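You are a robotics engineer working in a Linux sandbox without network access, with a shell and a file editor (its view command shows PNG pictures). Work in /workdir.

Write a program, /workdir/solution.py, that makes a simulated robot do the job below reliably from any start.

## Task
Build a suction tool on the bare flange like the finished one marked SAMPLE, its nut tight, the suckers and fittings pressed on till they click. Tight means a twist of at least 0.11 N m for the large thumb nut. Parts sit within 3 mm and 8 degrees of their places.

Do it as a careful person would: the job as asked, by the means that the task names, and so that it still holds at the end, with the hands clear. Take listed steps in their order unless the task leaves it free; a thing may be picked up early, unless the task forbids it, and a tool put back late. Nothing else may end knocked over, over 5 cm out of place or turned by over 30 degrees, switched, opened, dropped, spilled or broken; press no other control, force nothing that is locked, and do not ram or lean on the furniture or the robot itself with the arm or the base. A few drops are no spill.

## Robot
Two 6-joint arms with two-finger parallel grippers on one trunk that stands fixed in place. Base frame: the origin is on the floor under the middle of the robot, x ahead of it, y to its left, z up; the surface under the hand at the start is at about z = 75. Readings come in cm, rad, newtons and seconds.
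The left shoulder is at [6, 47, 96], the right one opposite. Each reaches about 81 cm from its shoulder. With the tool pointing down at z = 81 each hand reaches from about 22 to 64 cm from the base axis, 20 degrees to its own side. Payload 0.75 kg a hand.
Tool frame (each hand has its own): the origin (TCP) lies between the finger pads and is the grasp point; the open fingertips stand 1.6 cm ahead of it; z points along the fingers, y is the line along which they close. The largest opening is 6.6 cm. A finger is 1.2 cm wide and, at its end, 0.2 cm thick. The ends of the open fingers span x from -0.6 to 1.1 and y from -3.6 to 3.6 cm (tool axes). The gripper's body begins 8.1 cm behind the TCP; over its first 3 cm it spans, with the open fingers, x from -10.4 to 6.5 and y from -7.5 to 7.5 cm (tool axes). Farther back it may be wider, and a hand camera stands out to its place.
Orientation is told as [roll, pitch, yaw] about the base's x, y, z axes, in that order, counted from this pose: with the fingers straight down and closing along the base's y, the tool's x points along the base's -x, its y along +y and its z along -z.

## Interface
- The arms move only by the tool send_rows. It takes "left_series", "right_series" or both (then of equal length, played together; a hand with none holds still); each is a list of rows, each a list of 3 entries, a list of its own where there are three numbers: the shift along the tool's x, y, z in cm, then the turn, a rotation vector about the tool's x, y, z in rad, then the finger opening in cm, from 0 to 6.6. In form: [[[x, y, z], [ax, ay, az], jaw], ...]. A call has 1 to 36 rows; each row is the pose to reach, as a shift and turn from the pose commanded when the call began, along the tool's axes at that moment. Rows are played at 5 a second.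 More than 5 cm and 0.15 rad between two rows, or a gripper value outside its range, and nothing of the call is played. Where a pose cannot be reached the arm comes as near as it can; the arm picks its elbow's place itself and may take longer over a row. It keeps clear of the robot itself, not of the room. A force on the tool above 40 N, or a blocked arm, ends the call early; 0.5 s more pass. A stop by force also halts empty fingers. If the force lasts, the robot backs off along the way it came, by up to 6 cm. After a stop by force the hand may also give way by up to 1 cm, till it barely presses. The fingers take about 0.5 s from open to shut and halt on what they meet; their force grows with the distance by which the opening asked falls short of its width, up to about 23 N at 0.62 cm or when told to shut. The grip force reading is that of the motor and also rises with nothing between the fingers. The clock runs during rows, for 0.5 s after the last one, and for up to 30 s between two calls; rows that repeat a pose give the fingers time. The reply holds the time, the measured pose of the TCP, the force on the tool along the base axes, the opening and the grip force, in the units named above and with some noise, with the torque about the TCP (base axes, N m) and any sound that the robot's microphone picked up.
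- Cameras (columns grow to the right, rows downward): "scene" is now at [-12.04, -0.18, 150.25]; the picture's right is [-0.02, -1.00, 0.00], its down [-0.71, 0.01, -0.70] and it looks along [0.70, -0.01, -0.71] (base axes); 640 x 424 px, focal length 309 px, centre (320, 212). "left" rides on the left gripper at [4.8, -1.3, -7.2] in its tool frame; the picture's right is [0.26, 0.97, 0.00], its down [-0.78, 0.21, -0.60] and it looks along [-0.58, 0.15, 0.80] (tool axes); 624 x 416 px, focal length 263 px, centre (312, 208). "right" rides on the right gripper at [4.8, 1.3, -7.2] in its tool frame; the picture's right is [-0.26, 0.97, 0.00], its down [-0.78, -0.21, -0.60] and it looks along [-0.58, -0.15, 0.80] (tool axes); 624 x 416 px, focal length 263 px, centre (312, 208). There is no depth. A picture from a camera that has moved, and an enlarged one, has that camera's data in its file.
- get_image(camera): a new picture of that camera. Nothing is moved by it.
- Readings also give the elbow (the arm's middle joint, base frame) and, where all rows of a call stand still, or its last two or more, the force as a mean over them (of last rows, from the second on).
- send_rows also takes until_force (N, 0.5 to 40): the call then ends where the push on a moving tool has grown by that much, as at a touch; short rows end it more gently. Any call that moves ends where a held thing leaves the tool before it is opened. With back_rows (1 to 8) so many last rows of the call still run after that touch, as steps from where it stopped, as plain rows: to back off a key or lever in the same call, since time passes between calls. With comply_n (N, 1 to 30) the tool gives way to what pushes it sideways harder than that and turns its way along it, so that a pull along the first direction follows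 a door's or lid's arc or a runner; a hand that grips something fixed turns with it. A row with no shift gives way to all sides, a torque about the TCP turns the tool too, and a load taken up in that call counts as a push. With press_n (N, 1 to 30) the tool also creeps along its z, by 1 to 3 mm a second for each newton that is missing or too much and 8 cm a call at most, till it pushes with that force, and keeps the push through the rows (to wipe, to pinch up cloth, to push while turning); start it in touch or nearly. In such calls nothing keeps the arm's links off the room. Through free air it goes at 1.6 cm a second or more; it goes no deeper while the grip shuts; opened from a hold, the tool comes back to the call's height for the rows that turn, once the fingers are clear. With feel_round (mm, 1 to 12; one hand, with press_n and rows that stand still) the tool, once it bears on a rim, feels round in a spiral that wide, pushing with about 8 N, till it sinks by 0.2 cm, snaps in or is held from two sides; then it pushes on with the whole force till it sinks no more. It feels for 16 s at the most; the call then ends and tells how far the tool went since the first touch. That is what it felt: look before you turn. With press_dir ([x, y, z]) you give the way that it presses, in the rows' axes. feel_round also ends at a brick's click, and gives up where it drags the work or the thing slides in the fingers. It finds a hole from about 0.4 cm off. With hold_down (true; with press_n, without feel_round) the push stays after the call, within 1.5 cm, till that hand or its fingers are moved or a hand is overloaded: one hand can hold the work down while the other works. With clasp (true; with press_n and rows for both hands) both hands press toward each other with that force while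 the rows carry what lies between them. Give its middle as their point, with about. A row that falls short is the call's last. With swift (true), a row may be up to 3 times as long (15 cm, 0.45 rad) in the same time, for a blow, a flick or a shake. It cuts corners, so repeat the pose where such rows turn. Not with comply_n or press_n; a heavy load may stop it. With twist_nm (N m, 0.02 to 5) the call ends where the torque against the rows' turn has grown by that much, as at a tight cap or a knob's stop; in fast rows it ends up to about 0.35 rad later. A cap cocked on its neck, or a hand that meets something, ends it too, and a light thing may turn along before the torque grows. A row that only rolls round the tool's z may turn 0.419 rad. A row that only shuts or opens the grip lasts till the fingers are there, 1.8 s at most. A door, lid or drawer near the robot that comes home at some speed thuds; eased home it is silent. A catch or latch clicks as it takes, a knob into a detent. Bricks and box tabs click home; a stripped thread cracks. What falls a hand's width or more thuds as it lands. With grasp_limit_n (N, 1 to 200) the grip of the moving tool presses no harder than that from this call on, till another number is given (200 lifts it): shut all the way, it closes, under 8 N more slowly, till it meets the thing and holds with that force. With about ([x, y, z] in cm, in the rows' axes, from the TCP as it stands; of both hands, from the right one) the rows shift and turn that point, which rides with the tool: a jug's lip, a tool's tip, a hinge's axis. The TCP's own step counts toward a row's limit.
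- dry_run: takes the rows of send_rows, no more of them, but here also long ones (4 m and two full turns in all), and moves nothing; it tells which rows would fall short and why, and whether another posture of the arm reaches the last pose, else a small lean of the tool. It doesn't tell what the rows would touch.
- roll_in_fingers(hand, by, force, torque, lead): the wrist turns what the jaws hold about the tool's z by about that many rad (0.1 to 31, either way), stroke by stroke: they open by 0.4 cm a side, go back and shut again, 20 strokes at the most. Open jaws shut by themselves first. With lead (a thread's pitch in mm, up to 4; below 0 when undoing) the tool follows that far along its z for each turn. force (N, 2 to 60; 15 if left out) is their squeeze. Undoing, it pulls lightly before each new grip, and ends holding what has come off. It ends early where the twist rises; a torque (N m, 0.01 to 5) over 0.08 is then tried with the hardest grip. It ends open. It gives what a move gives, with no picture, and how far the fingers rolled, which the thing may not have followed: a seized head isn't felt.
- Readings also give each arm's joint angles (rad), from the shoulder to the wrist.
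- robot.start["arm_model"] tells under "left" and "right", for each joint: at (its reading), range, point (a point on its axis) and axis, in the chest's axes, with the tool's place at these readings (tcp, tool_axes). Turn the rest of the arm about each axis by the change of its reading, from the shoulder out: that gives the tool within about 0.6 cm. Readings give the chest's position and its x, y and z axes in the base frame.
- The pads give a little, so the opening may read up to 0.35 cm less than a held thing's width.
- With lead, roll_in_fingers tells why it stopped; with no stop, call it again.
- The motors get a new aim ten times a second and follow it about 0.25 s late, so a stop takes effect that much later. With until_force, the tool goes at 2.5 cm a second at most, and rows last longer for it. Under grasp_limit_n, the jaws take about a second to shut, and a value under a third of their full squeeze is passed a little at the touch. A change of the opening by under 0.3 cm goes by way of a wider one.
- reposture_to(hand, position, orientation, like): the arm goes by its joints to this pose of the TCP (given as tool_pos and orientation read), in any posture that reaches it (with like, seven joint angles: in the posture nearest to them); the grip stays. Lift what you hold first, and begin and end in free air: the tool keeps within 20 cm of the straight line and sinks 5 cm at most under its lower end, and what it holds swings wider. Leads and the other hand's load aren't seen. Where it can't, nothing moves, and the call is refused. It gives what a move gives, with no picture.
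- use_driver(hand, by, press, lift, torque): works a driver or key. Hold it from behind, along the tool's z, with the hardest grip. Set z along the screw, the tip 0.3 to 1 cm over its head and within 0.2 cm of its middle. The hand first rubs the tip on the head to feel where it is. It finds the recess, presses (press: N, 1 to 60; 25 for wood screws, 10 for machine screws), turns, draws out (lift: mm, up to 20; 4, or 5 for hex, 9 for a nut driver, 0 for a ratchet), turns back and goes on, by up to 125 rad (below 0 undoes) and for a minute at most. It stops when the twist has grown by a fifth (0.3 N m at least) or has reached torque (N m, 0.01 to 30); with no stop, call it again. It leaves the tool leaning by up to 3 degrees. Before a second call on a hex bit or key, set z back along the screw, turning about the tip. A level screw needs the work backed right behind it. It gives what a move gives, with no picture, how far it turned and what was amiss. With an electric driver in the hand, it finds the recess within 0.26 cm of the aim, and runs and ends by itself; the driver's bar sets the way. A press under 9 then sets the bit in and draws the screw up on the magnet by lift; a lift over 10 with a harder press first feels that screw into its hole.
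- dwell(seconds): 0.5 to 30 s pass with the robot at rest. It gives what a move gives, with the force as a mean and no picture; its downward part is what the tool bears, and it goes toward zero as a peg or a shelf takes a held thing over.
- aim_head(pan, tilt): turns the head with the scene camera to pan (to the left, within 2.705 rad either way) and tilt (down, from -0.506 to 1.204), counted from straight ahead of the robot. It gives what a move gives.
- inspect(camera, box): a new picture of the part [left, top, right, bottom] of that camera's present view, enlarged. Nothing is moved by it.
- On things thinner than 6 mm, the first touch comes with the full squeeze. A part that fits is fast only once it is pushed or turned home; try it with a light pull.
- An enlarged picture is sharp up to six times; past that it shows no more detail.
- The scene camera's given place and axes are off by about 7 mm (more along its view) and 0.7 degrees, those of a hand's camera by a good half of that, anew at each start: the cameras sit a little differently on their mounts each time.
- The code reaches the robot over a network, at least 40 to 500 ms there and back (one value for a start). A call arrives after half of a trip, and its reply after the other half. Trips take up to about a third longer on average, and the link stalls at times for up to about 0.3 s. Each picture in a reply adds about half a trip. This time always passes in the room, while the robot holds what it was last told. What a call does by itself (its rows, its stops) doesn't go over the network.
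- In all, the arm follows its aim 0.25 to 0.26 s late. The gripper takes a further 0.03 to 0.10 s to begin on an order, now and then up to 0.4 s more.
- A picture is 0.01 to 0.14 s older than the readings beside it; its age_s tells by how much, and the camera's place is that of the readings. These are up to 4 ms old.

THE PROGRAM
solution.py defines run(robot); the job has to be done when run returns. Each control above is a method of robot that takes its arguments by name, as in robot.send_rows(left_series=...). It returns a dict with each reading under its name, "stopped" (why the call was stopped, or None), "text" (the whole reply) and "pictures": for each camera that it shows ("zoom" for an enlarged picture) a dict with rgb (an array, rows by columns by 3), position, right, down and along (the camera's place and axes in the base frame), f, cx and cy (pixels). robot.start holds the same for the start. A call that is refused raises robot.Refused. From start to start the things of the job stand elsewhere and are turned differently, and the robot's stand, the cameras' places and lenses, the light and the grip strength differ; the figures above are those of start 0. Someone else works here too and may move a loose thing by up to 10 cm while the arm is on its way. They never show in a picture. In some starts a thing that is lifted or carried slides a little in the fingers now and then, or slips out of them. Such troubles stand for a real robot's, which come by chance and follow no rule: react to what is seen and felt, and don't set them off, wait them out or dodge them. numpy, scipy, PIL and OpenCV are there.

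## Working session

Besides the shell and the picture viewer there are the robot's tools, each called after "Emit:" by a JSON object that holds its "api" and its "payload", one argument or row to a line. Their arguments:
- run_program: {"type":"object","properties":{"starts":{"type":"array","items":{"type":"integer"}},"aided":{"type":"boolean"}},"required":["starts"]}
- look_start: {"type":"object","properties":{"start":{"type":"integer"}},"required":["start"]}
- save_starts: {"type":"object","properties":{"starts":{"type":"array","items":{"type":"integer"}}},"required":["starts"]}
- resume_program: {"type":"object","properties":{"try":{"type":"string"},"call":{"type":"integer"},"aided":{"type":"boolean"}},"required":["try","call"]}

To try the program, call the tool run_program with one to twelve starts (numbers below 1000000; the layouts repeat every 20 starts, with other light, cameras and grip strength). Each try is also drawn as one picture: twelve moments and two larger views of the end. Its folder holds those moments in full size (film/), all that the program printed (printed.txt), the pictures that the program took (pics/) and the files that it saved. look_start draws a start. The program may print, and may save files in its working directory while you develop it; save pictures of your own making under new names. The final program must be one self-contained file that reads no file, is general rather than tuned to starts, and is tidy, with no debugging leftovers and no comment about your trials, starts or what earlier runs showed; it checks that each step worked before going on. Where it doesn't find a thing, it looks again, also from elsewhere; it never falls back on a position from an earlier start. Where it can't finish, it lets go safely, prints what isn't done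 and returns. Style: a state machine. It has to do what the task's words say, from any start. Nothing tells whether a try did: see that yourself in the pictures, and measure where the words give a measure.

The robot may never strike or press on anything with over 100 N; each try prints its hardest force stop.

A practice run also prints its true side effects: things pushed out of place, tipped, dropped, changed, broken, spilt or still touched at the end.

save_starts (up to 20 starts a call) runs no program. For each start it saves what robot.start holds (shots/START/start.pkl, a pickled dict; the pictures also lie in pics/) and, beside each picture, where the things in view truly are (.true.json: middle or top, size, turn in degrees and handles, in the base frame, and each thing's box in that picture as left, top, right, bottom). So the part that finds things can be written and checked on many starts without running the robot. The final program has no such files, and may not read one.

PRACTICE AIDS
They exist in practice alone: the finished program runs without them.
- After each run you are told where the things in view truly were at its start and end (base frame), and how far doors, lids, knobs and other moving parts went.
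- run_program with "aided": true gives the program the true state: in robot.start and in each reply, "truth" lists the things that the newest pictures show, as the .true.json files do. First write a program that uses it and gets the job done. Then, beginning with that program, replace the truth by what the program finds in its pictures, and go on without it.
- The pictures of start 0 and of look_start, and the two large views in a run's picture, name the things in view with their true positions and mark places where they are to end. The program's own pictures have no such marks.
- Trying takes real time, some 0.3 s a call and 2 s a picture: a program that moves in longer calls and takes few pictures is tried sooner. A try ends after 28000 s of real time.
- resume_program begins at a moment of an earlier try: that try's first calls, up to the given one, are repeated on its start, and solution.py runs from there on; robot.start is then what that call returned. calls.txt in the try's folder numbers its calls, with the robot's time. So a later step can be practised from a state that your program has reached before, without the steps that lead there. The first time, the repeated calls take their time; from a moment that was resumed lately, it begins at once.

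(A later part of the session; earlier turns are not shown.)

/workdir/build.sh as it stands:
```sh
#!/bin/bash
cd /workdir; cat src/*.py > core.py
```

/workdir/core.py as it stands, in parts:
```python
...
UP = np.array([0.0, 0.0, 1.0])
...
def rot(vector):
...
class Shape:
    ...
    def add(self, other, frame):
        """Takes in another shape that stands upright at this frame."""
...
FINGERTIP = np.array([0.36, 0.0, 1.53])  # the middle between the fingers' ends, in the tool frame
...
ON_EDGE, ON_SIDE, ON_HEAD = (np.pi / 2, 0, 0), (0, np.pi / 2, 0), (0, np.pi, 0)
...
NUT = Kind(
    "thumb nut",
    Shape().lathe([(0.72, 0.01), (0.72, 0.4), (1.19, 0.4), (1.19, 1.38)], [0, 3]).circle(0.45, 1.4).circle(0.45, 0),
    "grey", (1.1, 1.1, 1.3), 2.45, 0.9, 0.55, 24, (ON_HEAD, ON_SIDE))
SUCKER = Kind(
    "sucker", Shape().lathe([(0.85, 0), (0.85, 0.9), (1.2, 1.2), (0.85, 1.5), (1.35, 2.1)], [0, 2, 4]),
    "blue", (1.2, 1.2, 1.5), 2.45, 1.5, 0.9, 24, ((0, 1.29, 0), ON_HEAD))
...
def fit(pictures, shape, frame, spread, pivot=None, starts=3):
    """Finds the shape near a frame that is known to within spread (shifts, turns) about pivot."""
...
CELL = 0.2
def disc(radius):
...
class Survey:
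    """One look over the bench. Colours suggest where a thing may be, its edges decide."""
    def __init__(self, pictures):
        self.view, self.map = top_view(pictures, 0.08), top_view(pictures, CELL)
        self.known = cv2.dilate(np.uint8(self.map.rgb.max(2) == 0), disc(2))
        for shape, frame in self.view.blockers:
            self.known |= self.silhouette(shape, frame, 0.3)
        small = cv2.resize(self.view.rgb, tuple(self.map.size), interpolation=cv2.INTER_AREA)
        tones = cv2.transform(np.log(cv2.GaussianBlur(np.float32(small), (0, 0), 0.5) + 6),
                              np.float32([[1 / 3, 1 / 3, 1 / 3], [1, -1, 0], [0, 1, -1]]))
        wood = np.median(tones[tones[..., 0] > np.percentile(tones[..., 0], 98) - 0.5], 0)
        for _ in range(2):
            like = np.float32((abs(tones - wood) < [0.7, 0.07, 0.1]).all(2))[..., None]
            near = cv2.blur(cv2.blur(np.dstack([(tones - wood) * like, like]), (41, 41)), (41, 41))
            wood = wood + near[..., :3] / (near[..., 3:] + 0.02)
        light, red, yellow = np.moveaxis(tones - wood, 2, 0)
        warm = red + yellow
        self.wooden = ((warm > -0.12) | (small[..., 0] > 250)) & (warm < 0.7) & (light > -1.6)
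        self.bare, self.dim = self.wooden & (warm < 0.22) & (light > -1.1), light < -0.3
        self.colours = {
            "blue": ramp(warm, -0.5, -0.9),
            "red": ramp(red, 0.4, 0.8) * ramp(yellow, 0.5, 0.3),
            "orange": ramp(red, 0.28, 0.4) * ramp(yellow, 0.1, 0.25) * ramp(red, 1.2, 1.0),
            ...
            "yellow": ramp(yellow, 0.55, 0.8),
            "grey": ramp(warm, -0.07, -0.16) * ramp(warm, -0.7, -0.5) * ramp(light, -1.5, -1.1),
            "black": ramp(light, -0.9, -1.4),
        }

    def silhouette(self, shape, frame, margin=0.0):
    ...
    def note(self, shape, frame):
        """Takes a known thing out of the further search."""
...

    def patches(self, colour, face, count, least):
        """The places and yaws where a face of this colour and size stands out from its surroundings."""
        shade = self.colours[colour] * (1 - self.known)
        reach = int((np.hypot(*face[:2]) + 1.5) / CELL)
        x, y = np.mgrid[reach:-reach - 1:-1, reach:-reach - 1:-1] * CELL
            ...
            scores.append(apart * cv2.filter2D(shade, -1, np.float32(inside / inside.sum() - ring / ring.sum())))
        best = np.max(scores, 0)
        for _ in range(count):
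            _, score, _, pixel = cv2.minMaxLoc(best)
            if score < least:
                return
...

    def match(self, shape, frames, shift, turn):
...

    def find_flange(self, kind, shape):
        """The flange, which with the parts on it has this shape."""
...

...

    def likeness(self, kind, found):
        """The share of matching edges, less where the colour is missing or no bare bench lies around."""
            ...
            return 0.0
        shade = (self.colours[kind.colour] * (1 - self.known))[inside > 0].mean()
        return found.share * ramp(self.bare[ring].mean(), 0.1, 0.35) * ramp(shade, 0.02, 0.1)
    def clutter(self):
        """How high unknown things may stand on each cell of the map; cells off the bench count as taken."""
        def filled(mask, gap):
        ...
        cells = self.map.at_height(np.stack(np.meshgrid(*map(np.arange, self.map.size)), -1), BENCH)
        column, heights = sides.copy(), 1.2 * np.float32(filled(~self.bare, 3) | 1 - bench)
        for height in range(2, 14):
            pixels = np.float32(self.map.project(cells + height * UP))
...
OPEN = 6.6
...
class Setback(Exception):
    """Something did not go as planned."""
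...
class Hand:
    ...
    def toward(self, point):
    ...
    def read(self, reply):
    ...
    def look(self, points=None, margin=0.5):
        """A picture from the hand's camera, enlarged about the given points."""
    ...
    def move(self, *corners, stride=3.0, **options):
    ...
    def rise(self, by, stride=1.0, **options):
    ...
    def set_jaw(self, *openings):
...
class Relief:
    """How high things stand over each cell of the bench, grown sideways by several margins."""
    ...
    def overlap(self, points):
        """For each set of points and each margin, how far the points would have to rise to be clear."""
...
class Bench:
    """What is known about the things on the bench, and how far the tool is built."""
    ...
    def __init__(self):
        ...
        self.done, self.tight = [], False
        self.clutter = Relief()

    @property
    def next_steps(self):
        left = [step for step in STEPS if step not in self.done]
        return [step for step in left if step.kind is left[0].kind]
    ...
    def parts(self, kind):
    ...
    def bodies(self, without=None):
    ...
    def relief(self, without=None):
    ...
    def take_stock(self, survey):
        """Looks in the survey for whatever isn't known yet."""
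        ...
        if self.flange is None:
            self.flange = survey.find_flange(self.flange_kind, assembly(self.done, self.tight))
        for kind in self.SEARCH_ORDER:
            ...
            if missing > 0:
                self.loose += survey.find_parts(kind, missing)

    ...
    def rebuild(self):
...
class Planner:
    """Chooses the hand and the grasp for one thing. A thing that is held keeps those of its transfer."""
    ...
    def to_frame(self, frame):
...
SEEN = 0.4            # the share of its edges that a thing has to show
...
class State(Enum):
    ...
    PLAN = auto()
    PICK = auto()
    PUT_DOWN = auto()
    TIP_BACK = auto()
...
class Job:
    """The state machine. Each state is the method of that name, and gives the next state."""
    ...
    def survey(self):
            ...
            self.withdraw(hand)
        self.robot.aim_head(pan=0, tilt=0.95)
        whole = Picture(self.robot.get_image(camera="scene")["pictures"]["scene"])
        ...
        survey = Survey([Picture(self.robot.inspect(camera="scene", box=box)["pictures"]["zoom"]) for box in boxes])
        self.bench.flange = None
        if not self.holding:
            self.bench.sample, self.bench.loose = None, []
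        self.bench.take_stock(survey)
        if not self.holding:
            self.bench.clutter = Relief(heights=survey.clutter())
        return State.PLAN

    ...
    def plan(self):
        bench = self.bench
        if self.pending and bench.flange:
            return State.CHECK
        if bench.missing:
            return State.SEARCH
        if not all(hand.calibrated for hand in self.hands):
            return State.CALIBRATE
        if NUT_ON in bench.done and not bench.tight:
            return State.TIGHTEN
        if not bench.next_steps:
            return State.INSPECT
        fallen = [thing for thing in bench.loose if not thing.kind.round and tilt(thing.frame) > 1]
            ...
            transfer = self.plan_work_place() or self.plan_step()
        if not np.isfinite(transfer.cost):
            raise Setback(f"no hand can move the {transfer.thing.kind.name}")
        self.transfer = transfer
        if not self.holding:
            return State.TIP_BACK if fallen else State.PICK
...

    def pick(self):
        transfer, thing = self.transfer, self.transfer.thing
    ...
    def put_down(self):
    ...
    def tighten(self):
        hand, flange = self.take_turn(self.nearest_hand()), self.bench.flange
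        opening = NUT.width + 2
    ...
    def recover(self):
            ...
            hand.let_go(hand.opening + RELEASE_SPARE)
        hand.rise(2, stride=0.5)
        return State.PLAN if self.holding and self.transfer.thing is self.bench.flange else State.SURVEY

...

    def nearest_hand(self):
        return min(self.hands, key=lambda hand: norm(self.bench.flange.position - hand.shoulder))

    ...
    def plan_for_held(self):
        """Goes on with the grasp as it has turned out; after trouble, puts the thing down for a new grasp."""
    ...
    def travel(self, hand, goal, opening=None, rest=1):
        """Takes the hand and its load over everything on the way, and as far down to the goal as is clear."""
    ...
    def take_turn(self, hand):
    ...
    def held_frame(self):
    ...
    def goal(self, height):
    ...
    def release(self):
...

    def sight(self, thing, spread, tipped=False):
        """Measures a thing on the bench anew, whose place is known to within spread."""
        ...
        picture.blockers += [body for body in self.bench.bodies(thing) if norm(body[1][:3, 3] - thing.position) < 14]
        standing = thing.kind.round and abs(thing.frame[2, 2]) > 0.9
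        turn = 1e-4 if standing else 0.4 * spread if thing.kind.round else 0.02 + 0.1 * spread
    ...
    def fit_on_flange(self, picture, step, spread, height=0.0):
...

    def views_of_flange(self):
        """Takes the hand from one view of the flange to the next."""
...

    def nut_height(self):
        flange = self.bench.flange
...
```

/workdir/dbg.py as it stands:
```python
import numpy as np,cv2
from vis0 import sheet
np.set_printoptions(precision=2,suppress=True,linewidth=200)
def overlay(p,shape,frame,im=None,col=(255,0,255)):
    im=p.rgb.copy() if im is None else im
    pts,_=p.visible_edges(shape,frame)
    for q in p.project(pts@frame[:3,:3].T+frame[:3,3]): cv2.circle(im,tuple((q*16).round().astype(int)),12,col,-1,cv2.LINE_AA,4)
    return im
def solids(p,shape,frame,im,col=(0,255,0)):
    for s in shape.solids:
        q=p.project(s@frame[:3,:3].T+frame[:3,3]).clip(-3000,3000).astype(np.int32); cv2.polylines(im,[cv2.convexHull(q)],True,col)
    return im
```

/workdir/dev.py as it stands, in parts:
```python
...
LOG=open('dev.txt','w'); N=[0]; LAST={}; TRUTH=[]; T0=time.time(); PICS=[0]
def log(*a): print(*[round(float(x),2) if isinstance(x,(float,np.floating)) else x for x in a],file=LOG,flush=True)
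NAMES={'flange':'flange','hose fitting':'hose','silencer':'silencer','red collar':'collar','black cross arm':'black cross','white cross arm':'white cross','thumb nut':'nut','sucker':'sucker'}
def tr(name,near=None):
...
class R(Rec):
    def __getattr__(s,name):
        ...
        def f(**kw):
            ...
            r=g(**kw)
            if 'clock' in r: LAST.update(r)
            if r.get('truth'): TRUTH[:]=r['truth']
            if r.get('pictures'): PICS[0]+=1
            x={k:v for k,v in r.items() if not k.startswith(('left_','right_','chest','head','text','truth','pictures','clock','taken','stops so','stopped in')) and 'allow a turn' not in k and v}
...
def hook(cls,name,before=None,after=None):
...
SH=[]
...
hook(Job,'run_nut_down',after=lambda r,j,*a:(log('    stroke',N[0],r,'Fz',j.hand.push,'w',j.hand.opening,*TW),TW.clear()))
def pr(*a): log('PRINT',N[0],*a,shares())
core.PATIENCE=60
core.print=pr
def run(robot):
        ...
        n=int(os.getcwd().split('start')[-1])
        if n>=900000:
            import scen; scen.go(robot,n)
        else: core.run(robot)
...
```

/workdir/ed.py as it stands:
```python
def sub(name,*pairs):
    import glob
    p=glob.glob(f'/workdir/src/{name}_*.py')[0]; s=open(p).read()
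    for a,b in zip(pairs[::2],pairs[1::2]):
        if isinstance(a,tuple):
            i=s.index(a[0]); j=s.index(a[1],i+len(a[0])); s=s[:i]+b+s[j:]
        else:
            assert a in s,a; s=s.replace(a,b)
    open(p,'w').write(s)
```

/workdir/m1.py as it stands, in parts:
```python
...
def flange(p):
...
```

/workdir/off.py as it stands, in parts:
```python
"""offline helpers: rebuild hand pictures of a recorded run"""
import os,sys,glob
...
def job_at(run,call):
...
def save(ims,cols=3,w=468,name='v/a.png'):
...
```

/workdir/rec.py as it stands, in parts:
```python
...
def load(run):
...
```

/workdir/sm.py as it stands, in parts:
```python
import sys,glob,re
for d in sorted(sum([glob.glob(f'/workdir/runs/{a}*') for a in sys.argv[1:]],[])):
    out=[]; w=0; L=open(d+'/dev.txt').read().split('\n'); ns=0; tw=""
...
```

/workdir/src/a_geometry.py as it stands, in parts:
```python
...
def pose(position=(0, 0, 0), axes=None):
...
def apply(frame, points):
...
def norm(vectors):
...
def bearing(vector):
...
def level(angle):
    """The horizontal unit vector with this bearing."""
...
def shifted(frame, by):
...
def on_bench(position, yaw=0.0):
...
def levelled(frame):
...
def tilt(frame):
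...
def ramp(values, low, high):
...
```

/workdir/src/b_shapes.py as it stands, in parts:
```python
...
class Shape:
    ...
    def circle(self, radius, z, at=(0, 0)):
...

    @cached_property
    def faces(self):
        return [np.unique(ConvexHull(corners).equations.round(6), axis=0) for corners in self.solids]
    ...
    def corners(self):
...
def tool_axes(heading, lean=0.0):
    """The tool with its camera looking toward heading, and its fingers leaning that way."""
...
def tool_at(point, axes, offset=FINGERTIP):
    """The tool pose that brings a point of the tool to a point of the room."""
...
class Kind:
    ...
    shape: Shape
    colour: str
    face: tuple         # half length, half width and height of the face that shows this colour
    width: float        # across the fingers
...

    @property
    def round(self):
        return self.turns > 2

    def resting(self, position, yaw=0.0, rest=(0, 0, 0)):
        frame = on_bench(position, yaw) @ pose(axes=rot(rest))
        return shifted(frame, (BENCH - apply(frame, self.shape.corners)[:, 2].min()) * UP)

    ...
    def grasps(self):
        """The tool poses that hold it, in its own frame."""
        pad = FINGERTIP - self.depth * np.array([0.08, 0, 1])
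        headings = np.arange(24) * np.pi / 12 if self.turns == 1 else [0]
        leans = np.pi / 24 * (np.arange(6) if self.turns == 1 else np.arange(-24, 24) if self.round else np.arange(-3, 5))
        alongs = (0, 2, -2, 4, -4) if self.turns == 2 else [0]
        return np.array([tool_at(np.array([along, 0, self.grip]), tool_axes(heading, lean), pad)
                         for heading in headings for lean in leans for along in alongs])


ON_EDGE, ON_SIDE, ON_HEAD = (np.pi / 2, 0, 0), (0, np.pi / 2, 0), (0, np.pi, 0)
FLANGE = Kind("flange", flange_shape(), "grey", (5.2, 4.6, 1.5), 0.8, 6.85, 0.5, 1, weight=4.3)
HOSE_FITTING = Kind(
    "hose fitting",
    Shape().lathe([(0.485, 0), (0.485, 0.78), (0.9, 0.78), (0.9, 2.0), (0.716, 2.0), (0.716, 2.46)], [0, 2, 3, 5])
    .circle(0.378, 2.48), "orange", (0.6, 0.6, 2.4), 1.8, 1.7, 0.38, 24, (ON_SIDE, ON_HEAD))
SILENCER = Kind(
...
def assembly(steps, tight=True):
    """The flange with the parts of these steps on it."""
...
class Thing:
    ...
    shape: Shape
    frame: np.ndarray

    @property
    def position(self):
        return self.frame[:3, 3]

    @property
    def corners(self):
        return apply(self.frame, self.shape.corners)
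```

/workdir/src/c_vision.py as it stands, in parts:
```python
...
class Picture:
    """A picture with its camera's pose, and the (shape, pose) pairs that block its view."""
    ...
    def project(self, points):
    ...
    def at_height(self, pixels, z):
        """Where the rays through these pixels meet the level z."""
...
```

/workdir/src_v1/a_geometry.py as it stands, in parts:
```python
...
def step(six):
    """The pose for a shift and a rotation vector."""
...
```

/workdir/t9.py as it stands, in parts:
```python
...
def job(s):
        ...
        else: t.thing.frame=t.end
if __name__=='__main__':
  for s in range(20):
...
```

```bash
cd /workdir && python - <<'E'
import json,glob,collections
c=collections.defaultdict(set); sz={}
for f in glob.glob('shots/*/pics/*scene*.true.json'):
    d=json.load(open(f)); d=d if isinstance(d,list) else d['things']
    for t in d: c[t['name']].add(int(f.split('/')[1])%20); sz[t['name']]=t['size']
for k,v in c.items(): print(k,len(v),sz[k],end='; ')
E
cat > t21.py <<'E'
"""surveys of recorded runs against the truth"""
from off import *
def surveys(pats):
  for d in sorted(sum([glob.glob(f'/workdir/runs/{a}') for a in pats],[])):
    L=rec.load(d); prev=None
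    for i,(n,k,r) in enumerate(L):
        if n=='aim_head' and i+7<len(L):
            T={}
            for _,_,q in L[i+1:i+8]:
                for t in q.get('truth',[]): T[(t['name'],round(t['centre'][0]/1.5),round(t['centre'][1]/1.5))]=t
            key=sorted(T)
            if key==prev: continue
            prev=key
            yield d.split('/')[-1],i,[Picture(q['pictures']['zoom']) for _,_,q in L[i+2:i+8]],list(T.values())
if __name__=='__main__':
  ims=[]
  for run,i,pics,T in surveys(sys.argv[1:]):
    if i<10: continue
    j=job_at(run,i); b=j.bench
    if j.holding: continue
    b.flange=b.sample=None; b.loose=[]; b.mirages=[]; t0=time.time(); s=Survey(pics); b.take_stock(s); out=[]; used=[]
    fl=[t for t in T if 'flange' in t['name']][0]; off=b.flange.position[:2]-fl['centre'][:2] if b.flange else 0
    for kind in Bench.SEARCH_ORDER:
        for t in T:
            if NAMES[kind.name] in t['name'] and (kind is not COLLAR or 'red' in t['name']) and 'small' not in t['name'] and 74<t['centre'][2]<77.6 and np.hypot(*np.subtract(t['centre'],fl['centre'])[:2])>4.9:
                c=lambda th:th.corners.mean(0)[:2]-off
                m=[th for th in b.parts(kind) if norm(c(th)-t['centre'][:2])<1.5]; used+=m
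                if not m or t['tilt']>10 or tilt(m[0].frame)>.2:
                    out.append('%s%s %s'%(kind.name[:3],t['tilt'],'%.0f'%np.degrees(tilt(m[0].frame)) if m else 'MISS %s'%t['centre'][:2]))
                if not m:
                    q=s.view.project(np.r_[t['centre'][:2]+off,76]).astype(int); ims.append(cv2.resize(cv2.getRectSubPix(s.view.rgb,(120,120),tuple(map(float,q))),None,fx=2,fy=2))
    out+=['FALSE %s %s'%(th.kind.name[:3],th.position[:2]) for th in b.loose if th not in used]
    print(run,i,'%.0fs'%(time.time()-t0),b.flange is not None,'|'.join(out))
  if ims: save(ims,6,230)
E
python t21.py 017_start7 018_start1 019_start1[035] 019_start9000*
```

```text
017_start7 65 7s True sil95 90
018_start1 223 4s True whi132 132
018_start1 250 4s True whi132 132
019_start10 78 5s True hos90 MISS [58.8, -3.5]
019_start13 244 4s True 
019_start13 538 5s True 
019_start13 688 5s True suc75 74Traceback (most recent call last):
  File "<stdin>", line 5, in <module>
KeyError: 'size'
Traceback (most recent call last):
  File "/workdir/t21.py", line 31, in <module>
    q=s.view.project(np.r_[t['centre'][:2]+off,76]).astype(int); ims.append(cv2.resize(cv2.getRectSubPix(s.view.rgb,(120,120),tuple(map(float,q))),None,fx=2,fy=2))
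                           ~~~~~~~~~~~~~~~^~~~
TypeError: can only concatenate list (not "int") to list
```

View /workdir/v/a.png

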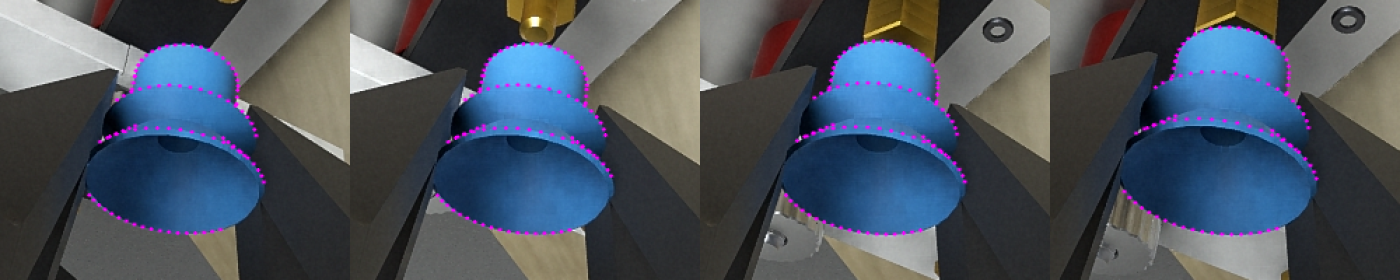

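```bash
cd /workdir && python - <<'E'
import json,glob,collections
c=collections.defaultdict(set); sz={}
for f in glob.glob('shots/*/pics/*scene*.true.json'):
    d=json.load(open(f)); d=d if isinstance(d,list) else d['things']
    for t in d: c[t['name']].add(int(f.split('/')[1])%20); sz[t['name']]=t.get('size')
for k,v in c.items(): print(k,len(v),sz[k],end='; ')
E
sed -i 's/if b.flange else 0$/if b.flange else np.zeros(2)\n    if not b.flange: ims.append(cv2.getRectSubPix(s.view.rgb,(360,360),tuple(map(float,s.view.project(np.array(fl["centre"]))))))/' t21.py
python t21.py 019_start15 019_start9000*
```

```text
bare tool flange 20 [10.4, 9.2, 7.7]; red collar 20 [3.0, 3.0, 2.4]; black cross arm 20 [13.6, 2.6, 3.2]; white cross arm 20 [13.6, 2.6, 2.2]; large thumb nut 20 [2.5, 2.5, 1.4]; black hose fitting 20 [1.8, 1.8, 2.5]; brass silencer 17 [1.6, 1.6, 2.6]; blue sucker 20 [2.7, 2.7, 2.1]; small wooden holder 20 [8.0, 3.2, 1.1]; short test block 19 [3.6, 3.6, 7.5]; middle test block 13 [3.6, 3.6, 9.0]; power switch 10 None; down button 4 None; tall test block 4 [3.6, 3.6, 11.0]; lid 1 [3.2, 3.2, 1.3]; 019_start15 481 15s False suc0 MISS [55.0, -23.1]|FALSE suc [ 53.54 -22.33]
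019_start15 609 15s False FALSE suc [40.5   0.54]
019_start900000 183 9s True whi90 90|red90 90|suc75 74|suc180 180|suc75 74|hos180 MISS [46.2, -26.1]|FALSE suc [32.55 11.9 ]|FALSE sil [ 48.3  -24.72]
019_start900002 170 13s True red90 90|suc75 74|suc75 74|suc180 74|suc75 74|hos90 MISS [44.3, -4.8]|sil95 90
019_start900002 708 10s True suc75 74|suc75 74|suc180 180|suc75 74
019_start900007 181 7s True suc180 180|suc180 180|suc75 74|suc180 180|hos90 MISS [50.0, -15.5]|thu180 0|FALSE sil [ 48.29 -14.78]
```

View /workdir/v/a.png

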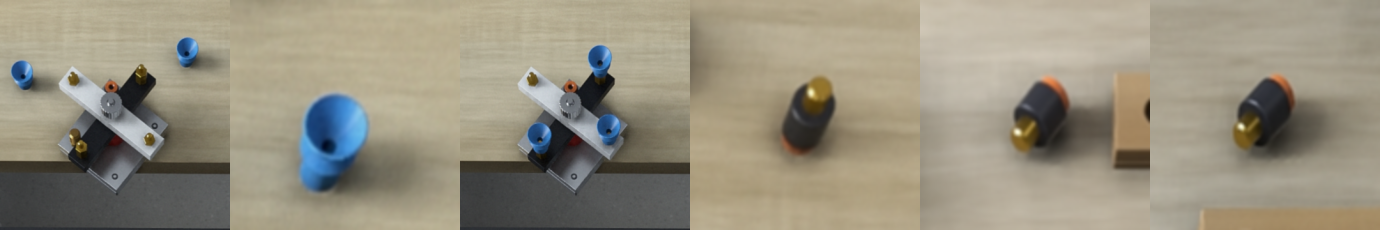

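```bash
cd /workdir && cat > t22.py <<'E'
from t21 import *
ims=[]
for run,i,pics,T in surveys(sys.argv[1:]):
    if i>10: continue
    b=Bench(); s=Survey(pics); b.take_stock(s); h=s.clutter(); im=s.map.rgb.copy()
    im[h>0]=im[h>0]*.6+[100,0,0]; im[h>2]=im[h>2]*.6+[0,0,100]; ims.append(im)
save(ims,2,600)
E
python t22.py 019_start1[45]; grep -n "stock\|PUT_DOWN" runs/019_start15/dev.txt | head -4 | cut -c1-330
```

```text
2:  stock True [('flang', [55.4, 3.5]), ('black', [46.4, 20.7]), ('white', [41.1, -16.1]), ('red c', [39.1, 9.0]), ('sucke', [41.8, -5.1]), ('sucke', [52.1, 34.9]), ('sucke', [39.6, 2.2]), ('sucke', [53.5, -22.3]), ('hose ', [33.3, 2.0]), ('silen', [43.9, 0.8]), ('thumb', [48.7, -6.6])]
22:== PUT_DOWN call 45 t 95.3 real 113 left sucker cost 0.1 lean 9 head -1 [39.31  2.31 76.32] -> [38.52 15.18 75.  ] 
30:== PUT_DOWN call 62 t 122.6 real 147 left hose fitting cost 0.0 lean 0 head 6 [33.21  1.62 76.63] -> [32.74 12.24 75.  ] 
38:== PUT_DOWN call 79 t 150.1 real 178 left flange cost 1.4 lean 30 head 45 [55.46  3.53 76.22] -> [34.  1. 75.] 
```

View /workdir/v/a.png

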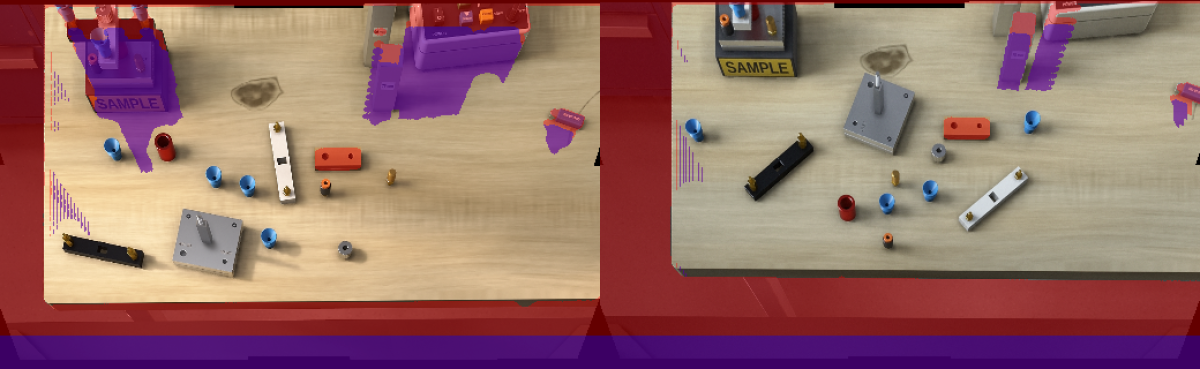

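```bash
cd /workdir && python - <<'E'
from ed import sub
sub('b','''    colour: str
    face: tuple         # half length, half width and height of the face that shows this colour''',
'''    colours: str
    face: tuple         # half length, half width and height of the face that shows them''',
'"orange", (0.6, 0.6, 2.4)','"orange black", (0.6, 0.6, 2.4)',
'''    @cached_property
    def symmetries(self):''','''    def ways_to_rest(self, position, yaw):
        """For standing and for each way of lying, poses all round and how far a true one may be turned from them."""
        for rest in ((0, 0, 0), *self.rests):
            lying = abs(np.sin(norm(rest))) > 0.1
            ways = 1 if not lying else 8 if self.round else 2
            frames = [self.resting(position, yaw + way * 2 * np.pi / ways, rest) for way in range(ways)]
            yield frames, 0.06 if not self.round else 0.25 if lying else 1e-4

    @cached_property
    def symmetries(self):''',
'''        frame = on_bench(position, yaw) @ pose(axes=rot(rest))
''','''        """The pose in which it rests on the bench with its middle over this position."""
        frame = on_bench(position, yaw) @ pose(axes=rot(rest)) @ pose(-self.middle)
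''',
'''    def resting(self''','''    @property
    def middle(self):
        return UP * self.shape.corners[:, 2].max() / 2

    def resting(self''',
'''    frame: np.ndarray

    @property
    def position(self):
        return self.frame[:3, 3]
''','''    frame: np.ndarray
    doubtful: bool = False  # whether it needs a closer look before it is picked

    @property
    def position(self):
        return self.frame[:3, 3]

    @property
    def middle(self):
        return apply(self.frame, self.kind.middle)
''')
sub('d',
('    def patches(self','        reach = int('),'''    def patches(self, colour, face, count, least, skip=()):
        """The places and yaws where a face of this colour and size stands out from its surroundings."""
        shade = self.colours[colour] * (1 - self.known)
''',
'''        best = np.max(scores, 0)
''','''        best = np.max(scores, 0)
        for place in skip:
            cv2.circle(best, np.int32(self.map.project(place)), int(1.5 / CELL), 0, -1)
''',
('    def find_flange(','    def likeness('),'''    def find_flange(self, kind, shape, last):
        """The flange, which with the parts on it has this shape, and may have stayed at its last pose."""
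        def guesses():
            if last is not None:
                yield [levelled(last)]
            for ways in (4, 20):
                for place, yaw in self.patches("grey" if ways == 4 else "any", kind.face, 4, 0.15):
                    yield [on_bench(place, yaw + way * 2 * np.pi / ways) for way in range(ways)]

        for frames in guesses():
            found = self.match(shape, frames, 0.8, 0.12)
            found = self.match(shape, [found.frame, found.frame @ pose(axes=rot(np.pi * UP))], 0.1, 0.02)
            if found.share > 0.4:
                self.note(shape, found.frame)
                return Thing(kind, shape, found.frame)
        return None

    def find_parts(self, kind, wanted, skip):
        """Up to so many loose parts of a kind, standing or lying, away from the places to skip."""
        finds = []
        for colour, height in zip(kind.colours.split(), (kind.face[2], kind.middle[2])):
            for place, yaw in self.patches(colour, kind.face, wanted + 3, 0.2, skip):
                if sum(score > 0.55 for score, _ in finds) < wanted:
                    score, thing = self.part_at(kind, place, yaw, height)
                    others = [other.middle for _, other in finds] + skip
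                    if score > 0.4 and all(norm(thing.middle - other) > 1.2 for other in others):
                        finds.append((score, thing))
        things = [thing for _, thing in sorted(finds, key=lambda find: -find[0])[:wanted]]
        for thing in things:
            self.note(kind.shape, thing.frame)
        return things

    def part_at(self, kind, place, yaw, height):
        """How likely, and in which pose, a part shows the point at this height of its axis at this place."""
        options = []
        for frames, turn in kind.ways_to_rest(place, yaw):
            marks = [apply(frame, height * UP) for frame in frames]
            frames = [shifted(frame, self.map.at_height(self.map.project(place), mark[2]) - mark)
                      for frame, mark in zip(frames, marks)]
            found = self.match(kind.shape, frames, 0.3, turn)
            fallen = tilt(found.frame) > 0.5
            options.append((self.likeness(kind, found) - 0.05 * fallen, Thing(kind, kind.shape, found.frame, fallen)))
            if options[-1][0] > 0.65:
                break
        return max(options, key=lambda option: option[0])

''',
'''        shade = (self.colours[kind.colour] * (1 - self.known))[inside > 0].mean()''',
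'''        shade = (sum(self.colours[colour] for colour in kind.colours.split()) * (1 - self.known))[inside > 0].mean()''',
'''            "black": ramp(light, -0.9, -1.4),
''','''            "black": ramp(light, -0.9, -1.4),
            "any": np.float32(~self.bare),
''',
'''1.2 * np.float32(filled(~self.bare, 3) | 1 - bench)
''','''1.2 * np.float32(filled(~self.bare, 3) & bench)
        heights[(heights == 0) & (cv2.erode(bench, disc(1.6 / CELL)) == 0)] = 0.2
''')
sub('f','''        self.clutter = Relief()

''','''        self.clutter = Relief()
        self.flange_was = None  # its pose before the last survey
        self.mirages = []       # parts that a closer look did not bear out

''',
'survey.find_flange(self.flange_kind, assembly(self.done, self.tight))','survey.find_flange(self.flange_kind, assembly(self.done, self.tight), self.flange_was)',
'survey.find_parts(kind, missing)','survey.find_parts(kind, missing, [one.middle for one in self.mirages if one.kind is kind])')
sub('g','''        self.bench.flange = None
        if not self.holding:
            self.bench.sample, self.bench.loose = None, []
        self.bench.take_stock(survey)
        if not self.holding:
            self.bench.clutter = Relief(heights=survey.clutter())
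''','''        bench = self.bench
        if bench.flange:
            bench.flange, bench.flange_was = None, bench.flange.frame
        if not self.holding:
            bench.sample, bench.loose = None, []
        bench.take_stock(survey)
        if not self.holding:
            bench.clutter = Relief(heights=survey.clutter())
            for thing in bench.loose:
                thing.doubtful |= self.setbacks > 0 and self.transfer is not None and thing.kind is self.transfer.thing.kind
''',
'''    PICK = auto()
''','''    EXAMINE = auto()
    PICK = auto()
''',
'''        if not np.isfinite(transfer.cost):
            raise Setback(f"no hand can move the {transfer.thing.kind.name}")
        self.transfer = transfer
''','''        if transfer.thing.doubtful:
            self.transfer = transfer
            return State.EXAMINE
        if not np.isfinite(transfer.cost):
            raise Setback(f"no hand can move the {transfer.thing.kind.name}")
        self.transfer = transfer
''',
'''    def pick(self):''','''    def examine(self):
        """Looks at a part from two sides, to see whether it is there and how it lies."""
        thing, options = self.transfer.thing, []
        self.take_turn(self.nearest_hand(thing))
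        pictures = [self.look_at(thing, 2.5) for _ in self.views_of(thing.middle, 4, 2)]
        for frames, turn in thing.kind.ways_to_rest(thing.middle, bearing(thing.frame[:3, 0])):
            for frame in frames:
                first = fit(pictures[:1], thing.shape, frame, [0.7, 0.7, 0.06, 0.004, 0.004, turn])
                second = fit(pictures[1:], thing.shape, first.frame, [0.2, 0.2, 0.06, 0.004, 0.004, turn / 3])
                options.append(((first.matched + second.matched) / max(first.seen + second.seen, 60), second.frame))
        share, frame = max(options, key=lambda option: option[0])
        if share < SEEN:
            self.bench.mirages.append(thing)
            return State.SURVEY
        thing.frame, thing.doubtful = frame, False
        return State.PLAN

    def pick(self):''',
'''    def nearest_hand(self):
        return min(self.hands, key=lambda hand: norm(self.bench.flange.position - hand.shoulder))''',
'''    def nearest_hand(self, thing):
        return min(self.hands, key=lambda hand: norm(thing.position - hand.shoulder))''',
'self.nearest_hand())','self.nearest_hand(self.bench.flange))',
('    def sight(self, thing','        standing ='),'''    def look_at(self, thing, margin):
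        picture = self.hand.look(thing.corners, margin)
        if self.holding:
            self.transfer.thing.frame = self.held_frame
        picture.blockers += [body for body in self.bench.bodies(thing) if norm(body[1][:3, 3] - thing.position) < 14]
        return picture

    def sight(self, thing, spread, tipped=False):
        """Measures a thing on the bench anew, whose place is known to within spread."""
        picture = self.look_at(thing, 0.3 + 2.5 * spread)
''',
('    def views_of_flange(self):','    def nut_height'),'''    def views_of(self, place, height, back):
        """Takes the hand to two views of a place, one after the other."""
        for turn in (0.8, -0.8):
            heading = self.hand.toward(place) + turn
            self.travel(self.hand, tool_at(place + height * UP - back * level(heading), tool_axes(heading)), OPEN)
            yield

    def views_of_flange(self):
        place = self.bench.flange.position
        if norm((self.hand.frame[:3, 3] - place)[:2]) < 8:
            yield
        yield from self.views_of(place, 11.5, 5)

    def find_on_flange(self, step):
        """The best fit of this step's part at its seat or on the way there."""
        picture = self.sight(self.bench.flange, 0.4)
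        spread = [0.1, 0.1, 0.25, 0.04, 0.04, 1e-4 if step.kind.round else 0.05]
        fits = [self.fit_on_flange(picture, step, spread, height) for height in (0, step.gates[-1])]
        return max(fits, key=lambda one: one.share)

''',
'''        hand.rise(2, stride=0.5)
        return State.PLAN if''','''        if self.setbacks > 2:
            self.pending = None
        hand.rise(2, stride=0.5)
        return State.PLAN if''')
E
./build.sh; sed -i 's/b.flange=b.sample=None;/b.flange_was=None; b.flange=b.sample=None;/' t21.py; python t21.py 019_start1[0345] 019_start9000*; cat t9.py | head -50
```

```text
019_start10 78 5s True hos90 90
019_start13 244 4s True 
019_start13 538 5s True 
019_start13 688 5s True suc75 74
019_start15 481 19s True 
019_start15 609 23s True 
019_start900000 183 8s True whi90 90|red90 90|suc75 74|suc180 180|suc75 74|hos180 180|FALSE suc [32.55 11.9 ]
019_start900002 170 11s True red90 90|suc75 74|suc75 74|suc180 74|suc75 74|hos90 90|sil95 90
019_start900002 708 10s True suc75 74|suc75 74|suc180 180|suc75 74
019_start900007 181 12s True suc180 180|suc180 180|suc75 74|suc180 180|hos90 90|thu180 0
# offline planning on the true layouts
from core import *
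from lay import layout
import pickle,time,sys
np.set_printoptions(precision=1,suppress=True,linewidth=200)
K={'flange':FLANGE,'hose':HOSE_FITTING,'silencer':SILENCER,'collar':COLLAR,'black cross':BLACK_ARM,'white cross':WHITE_ARM,'nut':NUT,'sucker':SUCKER}
def job(s):
    class R: start=pickle.load(open(f'shots/{s}/start.pkl','rb'))
    j=Job(R); b=j.bench
    for h in j.hands: h.calibrated=True
    cl=[]
    for t in layout(s):
        k=next((v for n,v in K.items() if n in t['name']),None); f=on_bench(t['centre'],np.radians(t.get('yaw',0)))
        if 'holder' in t['name']: b.sample=on_bench(f[:3,3]+[14.3,36.1,0],-np.pi/2)
        if k is FLANGE: b.flange=Thing(k,k.shape,f)
        elif k: b.loose.append(Thing(k,k.shape,f))
        elif 'size' in t: cl.append((Shape().prism(rectangle(t['size'][0]/2,t['size'][1]/2),0,t['size'][2]),f))
    b.clutter=Relief(cl); return j
def play(j,out):
    b=j.bench
    for i in range(20):
        try: st=j.plan()
        except Setback as e: out.append(str(e)); break
        if st is State.TIGHTEN: b.tight=True; b.rebuild(); continue
        if st is not State.PICK: out.append(st.name); break
        t=j.transfer; lean=np.degrees(np.arccos(-(t.end@t.grasp)[2,2].clip(-1,1)))
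        out.append('%s%s%s %.0f/%.0f'%(t.hand.side[0].upper(),t.thing.kind.name[:3],'' if t.step else '->'+str(t.end[:2,3]),t.cost,lean))
        if t.step: b.loose.remove(t.thing); b.done.append(t.step); b.rebuild()
        else: t.thing.frame=t.end
if __name__=='__main__':
  for s in range(20):
    t0=time.time(); j=job(s); out=[str(j.bench.flange.position[:2])]; play(j,out)
    print(s,'%.0fs'%(time.time()-t0),*out)
```

```bash
cd /workdir && cat > t23.py <<'E'
# planner with toppled parts
import os; os.environ['OPENBLAS_NUM_THREADS']='1'
from t9 import *
import copy,cv2; cv2.setNumThreads(1)
def one(j,th,rng):
    b=j.bench; out=[]; k=th.kind; rel=b.relief(th)
    for _ in range(200):
        p=th.position+rng.uniform(5,10)*level(rng.uniform(0,6.3))
        f=k.resting(p,rng.uniform(0,6.3),k.rests[0] if rng.random()<.75 else k.rests[-1]); pts=apply(f,np.vstack(k.shape.points))
        if rel.overlap(pts)[3]<0 and b.clutter.overlap(pts)[3]<0 and pts[:,0].min()>25: break
    th.frame=f; head='%s%s t%.0f'%(k.name[:3],p[:2],np.degrees(tilt(f))); n=0
    for i in range(12):
        try: st=j.plan()
        except Setback as e: return 'FAIL',head,out
        t=j.transfer; lean=np.degrees(np.arccos(-(t.end@t.grasp)[2,2].clip(-1,1)))
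        if st is State.TIGHTEN: b.tight=True; b.rebuild(); continue
        out.append('%s%s%s %.0f/%.0f'%(t.hand.side[0].upper(),t.thing.kind.name[:3],'' if t.step else '->%s t%.0f'%(t.end[:2,3],np.degrees(tilt(t.end))),t.cost,lean))
        if st is State.TIP_BACK: th.frame=levelled(t.end); continue
        if t.step:
            b.loose.remove(t.thing); b.done.append(t.step); b.rebuild()
            if t.thing is th: return ('ok' if lean<32 else 'LEAN'),head,out
        else: t.thing.frame=t.end
    return 'LOOP',head,out
for s in range(int(sys.argv[1]),20,2):
    j=job(s); b=j.bench; rng=np.random.default_rng(s)
    for i in range(20):
        st=j.plan()
        if st is State.TIGHTEN: b.tight=True; b.rebuild(); continue
        if st is not State.PICK: break
        t=j.transfer
        if t.thing is not b.flange:
            keep=(list(b.loose),[x.frame for x in b.loose],list(b.done),b.tight,b.flange.frame); t0=time.time()
            r=one(j,t.thing,rng); print(r[0],s,r[1],'%.0fs'%(time.time()-t0),*r[2],flush=True)
            b.loose,fr,b.done,b.tight,b.flange.frame=keep; b.rebuild()
            for x,f in zip(b.loose,fr): x.frame=f
        if t.step: b.loose.remove(t.thing); b.done.append(t.step); b.rebuild()
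        else: t.thing.frame=t.end
E
(timeout 560 python t23.py 0 > /tmp/m0.txt 2>&1 & timeout 560 python t23.py 1 > /tmp/m1.txt 2>&1; wait); cat /tmp/m?.txt | awk '{print $1, substr($3,1,3)}' | sort | uniq -c | tr '\n' ';'; grep -h "FAIL\|LOOP" /tmp/m?.txt | cut -c1-200 | head -40
```

```text
     14 FAIL suc;      2 File lin;     16 LEAN hos;     15 LEAN red;     14 LEAN sil;     36 LEAN suc;     15 LEAN thu;      1 Traceback rec;      1 ValueError: x;      1 b.loose.remove(t.thing); b.r;     16 ok bla;      8 ok suc;     18 ok whi;      1 r=one(j,t.thing,rng); ;      1 ~~~~~~~~~~~~~~^^^^^^^^^ ;FAIL 0 suc[ 28.6 -15. ] t180 1s
FAIL 0 suc[28.2 -6.2] t180 1s
FAIL 0 suc[50.5  9.1] t180 1s
FAIL 0 suc[ 33.9 -24.3] t180 1s
FAIL 12 suc[28.6 22.7] t180 1s
FAIL 14 suc[53.2 37. ] t180 1s
FAIL 16 suc[68.8 -0.6] t74 1s
FAIL 18 suc[ 28.3 -14. ] t180 1s
FAIL 18 suc[ 38.4 -12.3] t180 1s
FAIL 1 suc[ 26.5 -20.9] t180 1s
FAIL 1 suc[27.3 14.8] t180 1s
FAIL 3 suc[ 32.5 -21. ] t180 1s
FAIL 3 suc[31.2 14.4] t180 1s
FAIL 9 suc[42.7 -4.7] t180 2s Lfla->[33.  0.] t0 0/0 Lhos 1/15 Rsil -0/0 Lred 1/8 Lbla 6/8 Rwhi 1/0 Lthu 0/0
```

```bash
cd /workdir && python - <<'E'
from ed import sub
sub('b',('        pad = FINGERTIP - self.depth','\n\nON_EDGE'),'''        headings = np.arange(24) * np.pi / 12 if self.turns == 1 else [0]
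        leans = np.pi / 24 * (np.arange(6) if self.turns == 1 else np.arange(-24, 24) if self.round else np.arange(-3, 5))
        alongs, grasps = (0, 2, -2, 4, -4) if self.turns == 2 else [0], []
        for lean in leans:
            height, depth = (self.grip, self.depth) if abs(lean) < 1.6 else (0.75 * self.grip, 0.35)
            pad = FINGERTIP - depth * np.array([0.08, 0, 1])
            grasps += [tool_at(np.array([along, 0, height]), tool_axes(heading, lean), pad)
                       for heading in headings for along in alongs]
        return np.array(grasps)
''')
s=open('dev.py').read()
s=s.replace("            if 'clock' in r: LAST.update(r)\n","            if 'clock' in r: LAST.update(r)\n            if 'snap' in str(r.get('heard')) and RNG.random()<MUTE[0]: r=dict(r,heard=None); log('PRINT',N[0],'MUTED')\n")
s=s.replace("def log(*a)","MUTE=[0]; RNG=np.random.default_rng()\ndef log(*a)")
s=s.replace("        if n>=900000:\n","        if n>=910000:\n            import scen; MUTE[0]=.3; scen.topple(robot,n)\n        elif n>=900000:\n")
s=s.replace("def pr(*a)","hook(Job,'examine',after=lambda r,j:log('PRINT',N[0],'examined',r.name,j.transfer.thing.middle[:2],'t%.0f'%np.degrees(tilt(j.transfer.thing.frame)),np.sort(np.array(SH)[-len(SH)//2*2:,0].reshape(-1,2).mean(1))[::-1][:3] if len(SH)%2==0 else '',SH.clear() or tr(j.transfer.thing.kind.name,j.transfer.thing.middle)))\ndef pr(*a)")
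s=s.replace("core.PATIENCE=60","core.PATIENCE=80")
open('dev.py','w').write(s)
E
cat >> scen.py <<'E'

def topple(robot,n):
    rng=np.random.default_rng(n); j=Job(robot); seen=set(); plan=Job.plan
    def myplan(j):
        st=plan(j); b=j.bench
        if st is not State.PICK or not j.transfer.step or len(b.done) in seen: return st
        seen.add(len(b.done)); t=j.transfer.thing; k=t.kind; keep=j.transfer
        if k is SUCKER and rng.random()<.4 or k is NUT and rng.random()<.5: return st
        p=Planner(b,j.hands,t); rel=b.relief(t)
        for _ in range(300):
            at=t.position+rng.uniform(3,10)*level(rng.uniform(0,6.3))
            f=k.resting(at,rng.uniform(0,6.3),(ON_SIDE if k is NUT else k.rests[0]) if k.round else (0,0,0)); pts=apply(f,np.vstack(k.shape.points))
            if rel.overlap(pts)[4]<0 and b.clutter.overlap(pts)[4]<0 and pts[:,0].min()>28:
                j.transfer=p.to_frame(f); h=j.transfer.hand
                if j.transfer.cost<12 and (k.round or abs(f[:3,0]@level(h.toward(at)))<.2 and norm((at-h.shoulder)[:2])>50): break
        else:
            j.transfer=keep; return st
        log('PRINT',N[0],'TOPPLE',k.name); j.pick(); h=j.hand
        if k.round:
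            j.transfer=j.plan_for_held(); j.put_down()
            if ON_HEAD in k.rests and rng.random()<(.7 if k is NUT else .3):
                j.transfer=Planner(b,j.hands,t).to_frame(k.resting(at,0,ON_HEAD))
                if j.transfer.cost<25: j.pick(); j.transfer=j.plan_for_held(); j.put_down()
        else:
            j.travel(h,j.goal(9)); f=h.frame; tip=apply(f,FINGERTIP); ax=j.held_frame[:3,0]; ax=ax*np.sign(ax@level(h.toward(tip)-np.pi/2))
            j.travel(h,tool_at(tip-3*UP,rot(ax*1.4)@f[:3,:3])); h.set_jaw(4,5,6.6,6.6); j.holding=False
            h.move(shifted(h.frame,-3*h.frame[:3,2]+UP)); h.rise(6)
        j.setbacks=1; return State.SURVEY
    Job.plan=myplan; j.run()
E
./build.sh; sed -i 's/        t=j.transfer; lean=np.degrees(np.arccos(-(t.end@t.grasp)\[2,2\].clip(-1,1)))\n        if st is State.TIGHTEN//' t23.py; timeout 100 python t23.py 0 | grep "t180" | cut -c1-200; cat solution.py
```

```text
LEAN 0 thu[ 53.7 -11.5] t180 2s Rthu->[31.1 11.3] t90 56/47 Lthu->[31.4 10.7] t90 15/15 Lthu 7/45
FAIL 0 suc[ 28.6 -15. ] t180 1s
FAIL 0 suc[28.2 -6.2] t180 1s
FAIL 0 suc[50.5  9.1] t180 1s
FAIL 0 suc[ 33.9 -24.3] t180 1s
LEAN 2 thu[ 27.4 -15.5] t180 1s Rthu->[ 30.5 -10.7] t90 23/45 Rthu 8/45
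LEAN 4 hos[26.2 26.9] t180 1s Lhos->[27.7 -5.4] t90 32/45 Rhos 9/45
LEAN 6 hos[37.6 -0.8] t180 1s Lhos->[32.5 12.2] t90 44/47 Lhos 8/45
LEAN 6 thu[44.8 -1.2] t180 1s Rthu->[29.2 -9.3] t90 22/45 Rthu 7/45
LEAN 8 thu[ 41.  -20.5] t180 1s Rthu->[ 33.  -12.2] t90 31/47 Rthu 7/45
LEAN 10 hos[53.3 -7.6] t180 2s Rhos->[ 41.1 -11.4] t90 24/45 Rhos 11/45
LEAN 10 thu[26.9 13.2] t180 1s Lthu->[31.5  9.3] t90 21/45 Lthu 7/45
FAIL 12 suc[28.6 22.7] t180 1s
LEAN 14 hos[37.9  2.2] t180 2s Rhos->[ 40.1 -12.3] t90 22/45 Rhos 9/45
FAIL 14 suc[53.2 37. ] t180 1s
LEAN 16 hos[58.8 -7.8] t180 3s Rhos->[ 29.5 -13.3] t90 58/45 Rhos->[ 28.3 -13.3] t90 14/0 Lhos 8/45
LEAN 16 thu[ 41.9 -13.5] t180 1s Rthu->[33.4 -7.3] t90 21/45 Lthu 7/45
FAIL 18 suc[ 28.3 -14. ] t180 1s
FAIL 18 suc[ 38.4 -12.3] t180 1s
import sys,os; os.environ['OMP_NUM_THREADS']='1'; os.environ['OPENBLAS_NUM_THREADS']='1'; sys.path.insert(0,'/workdir')
from dev import run
```

```bash
cd /workdir && python - <<'E'
from ed import sub
sub('f','''                frames += [self.kind.resting(spot[:3, 3], yaw, rest) for yaw in np.arange(6) * np.pi / 3
                           for rest in self.kind.rests if rest is not ON_HEAD]
''','''                frames += [self.kind.resting(spot[:3, 3], yaw, ON_SIDE) for yaw in np.arange(6) * np.pi / 3]
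''')
sub('g','''        self.release()
        self.sight(self.transfer.thing, 0.3)
''','''        self.release()
        thing.doubtful = tilt(thing.frame) > 0.5
        if not thing.doubtful:
            self.sight(thing, 0.3)
''','''    def put_down(self):
''','''    def put_down(self):
        thing = self.transfer.thing
''','under the {self.transfer.thing.kind.name}','under the {thing.kind.name}')
E
./build.sh; timeout 30 python t23.py 0 | grep "t180" | cut -c1-200
```

```text
LEAN 0 thu[ 53.7 -11.5] t180 2s Rthu->[31.1 11.3] t90 56/47 Lthu->[31.4 10.7] t90 15/15 Lthu 7/45
LEAN 0 suc[ 28.6 -15. ] t180 1s Rsuc->[33.8 -9.3] t90 20/45 Rsuc 6/45
LEAN 0 suc[28.2 -6.2] t180 1s Rsuc->[35.7 -9.3] t90 23/47 Rsuc 7/45
LEAN 0 suc[50.5  9.1] t180 1s Rsuc->[35.7 -9.3] t90 27/47 Rsuc 7/45
LEAN 0 suc[ 33.9 -24.3] t180 1s Rsuc->[35.7 -9.3] t90 23/47 Rsuc 7/45
LEAN 2 thu[ 27.4 -15.5] t180 1s Rthu->[ 30.5 -10.7] t90 23/45 Rthu 8/45
LEAN 4 hos[26.2 26.9] t180 2s Lhos->[27.7 -5.4] t90 32/45 Rhos 9/45
LEAN 6 hos[37.6 -0.8] t180 1s Lhos->[32.5 12.2] t90 44/47 Lhos 8/45
```

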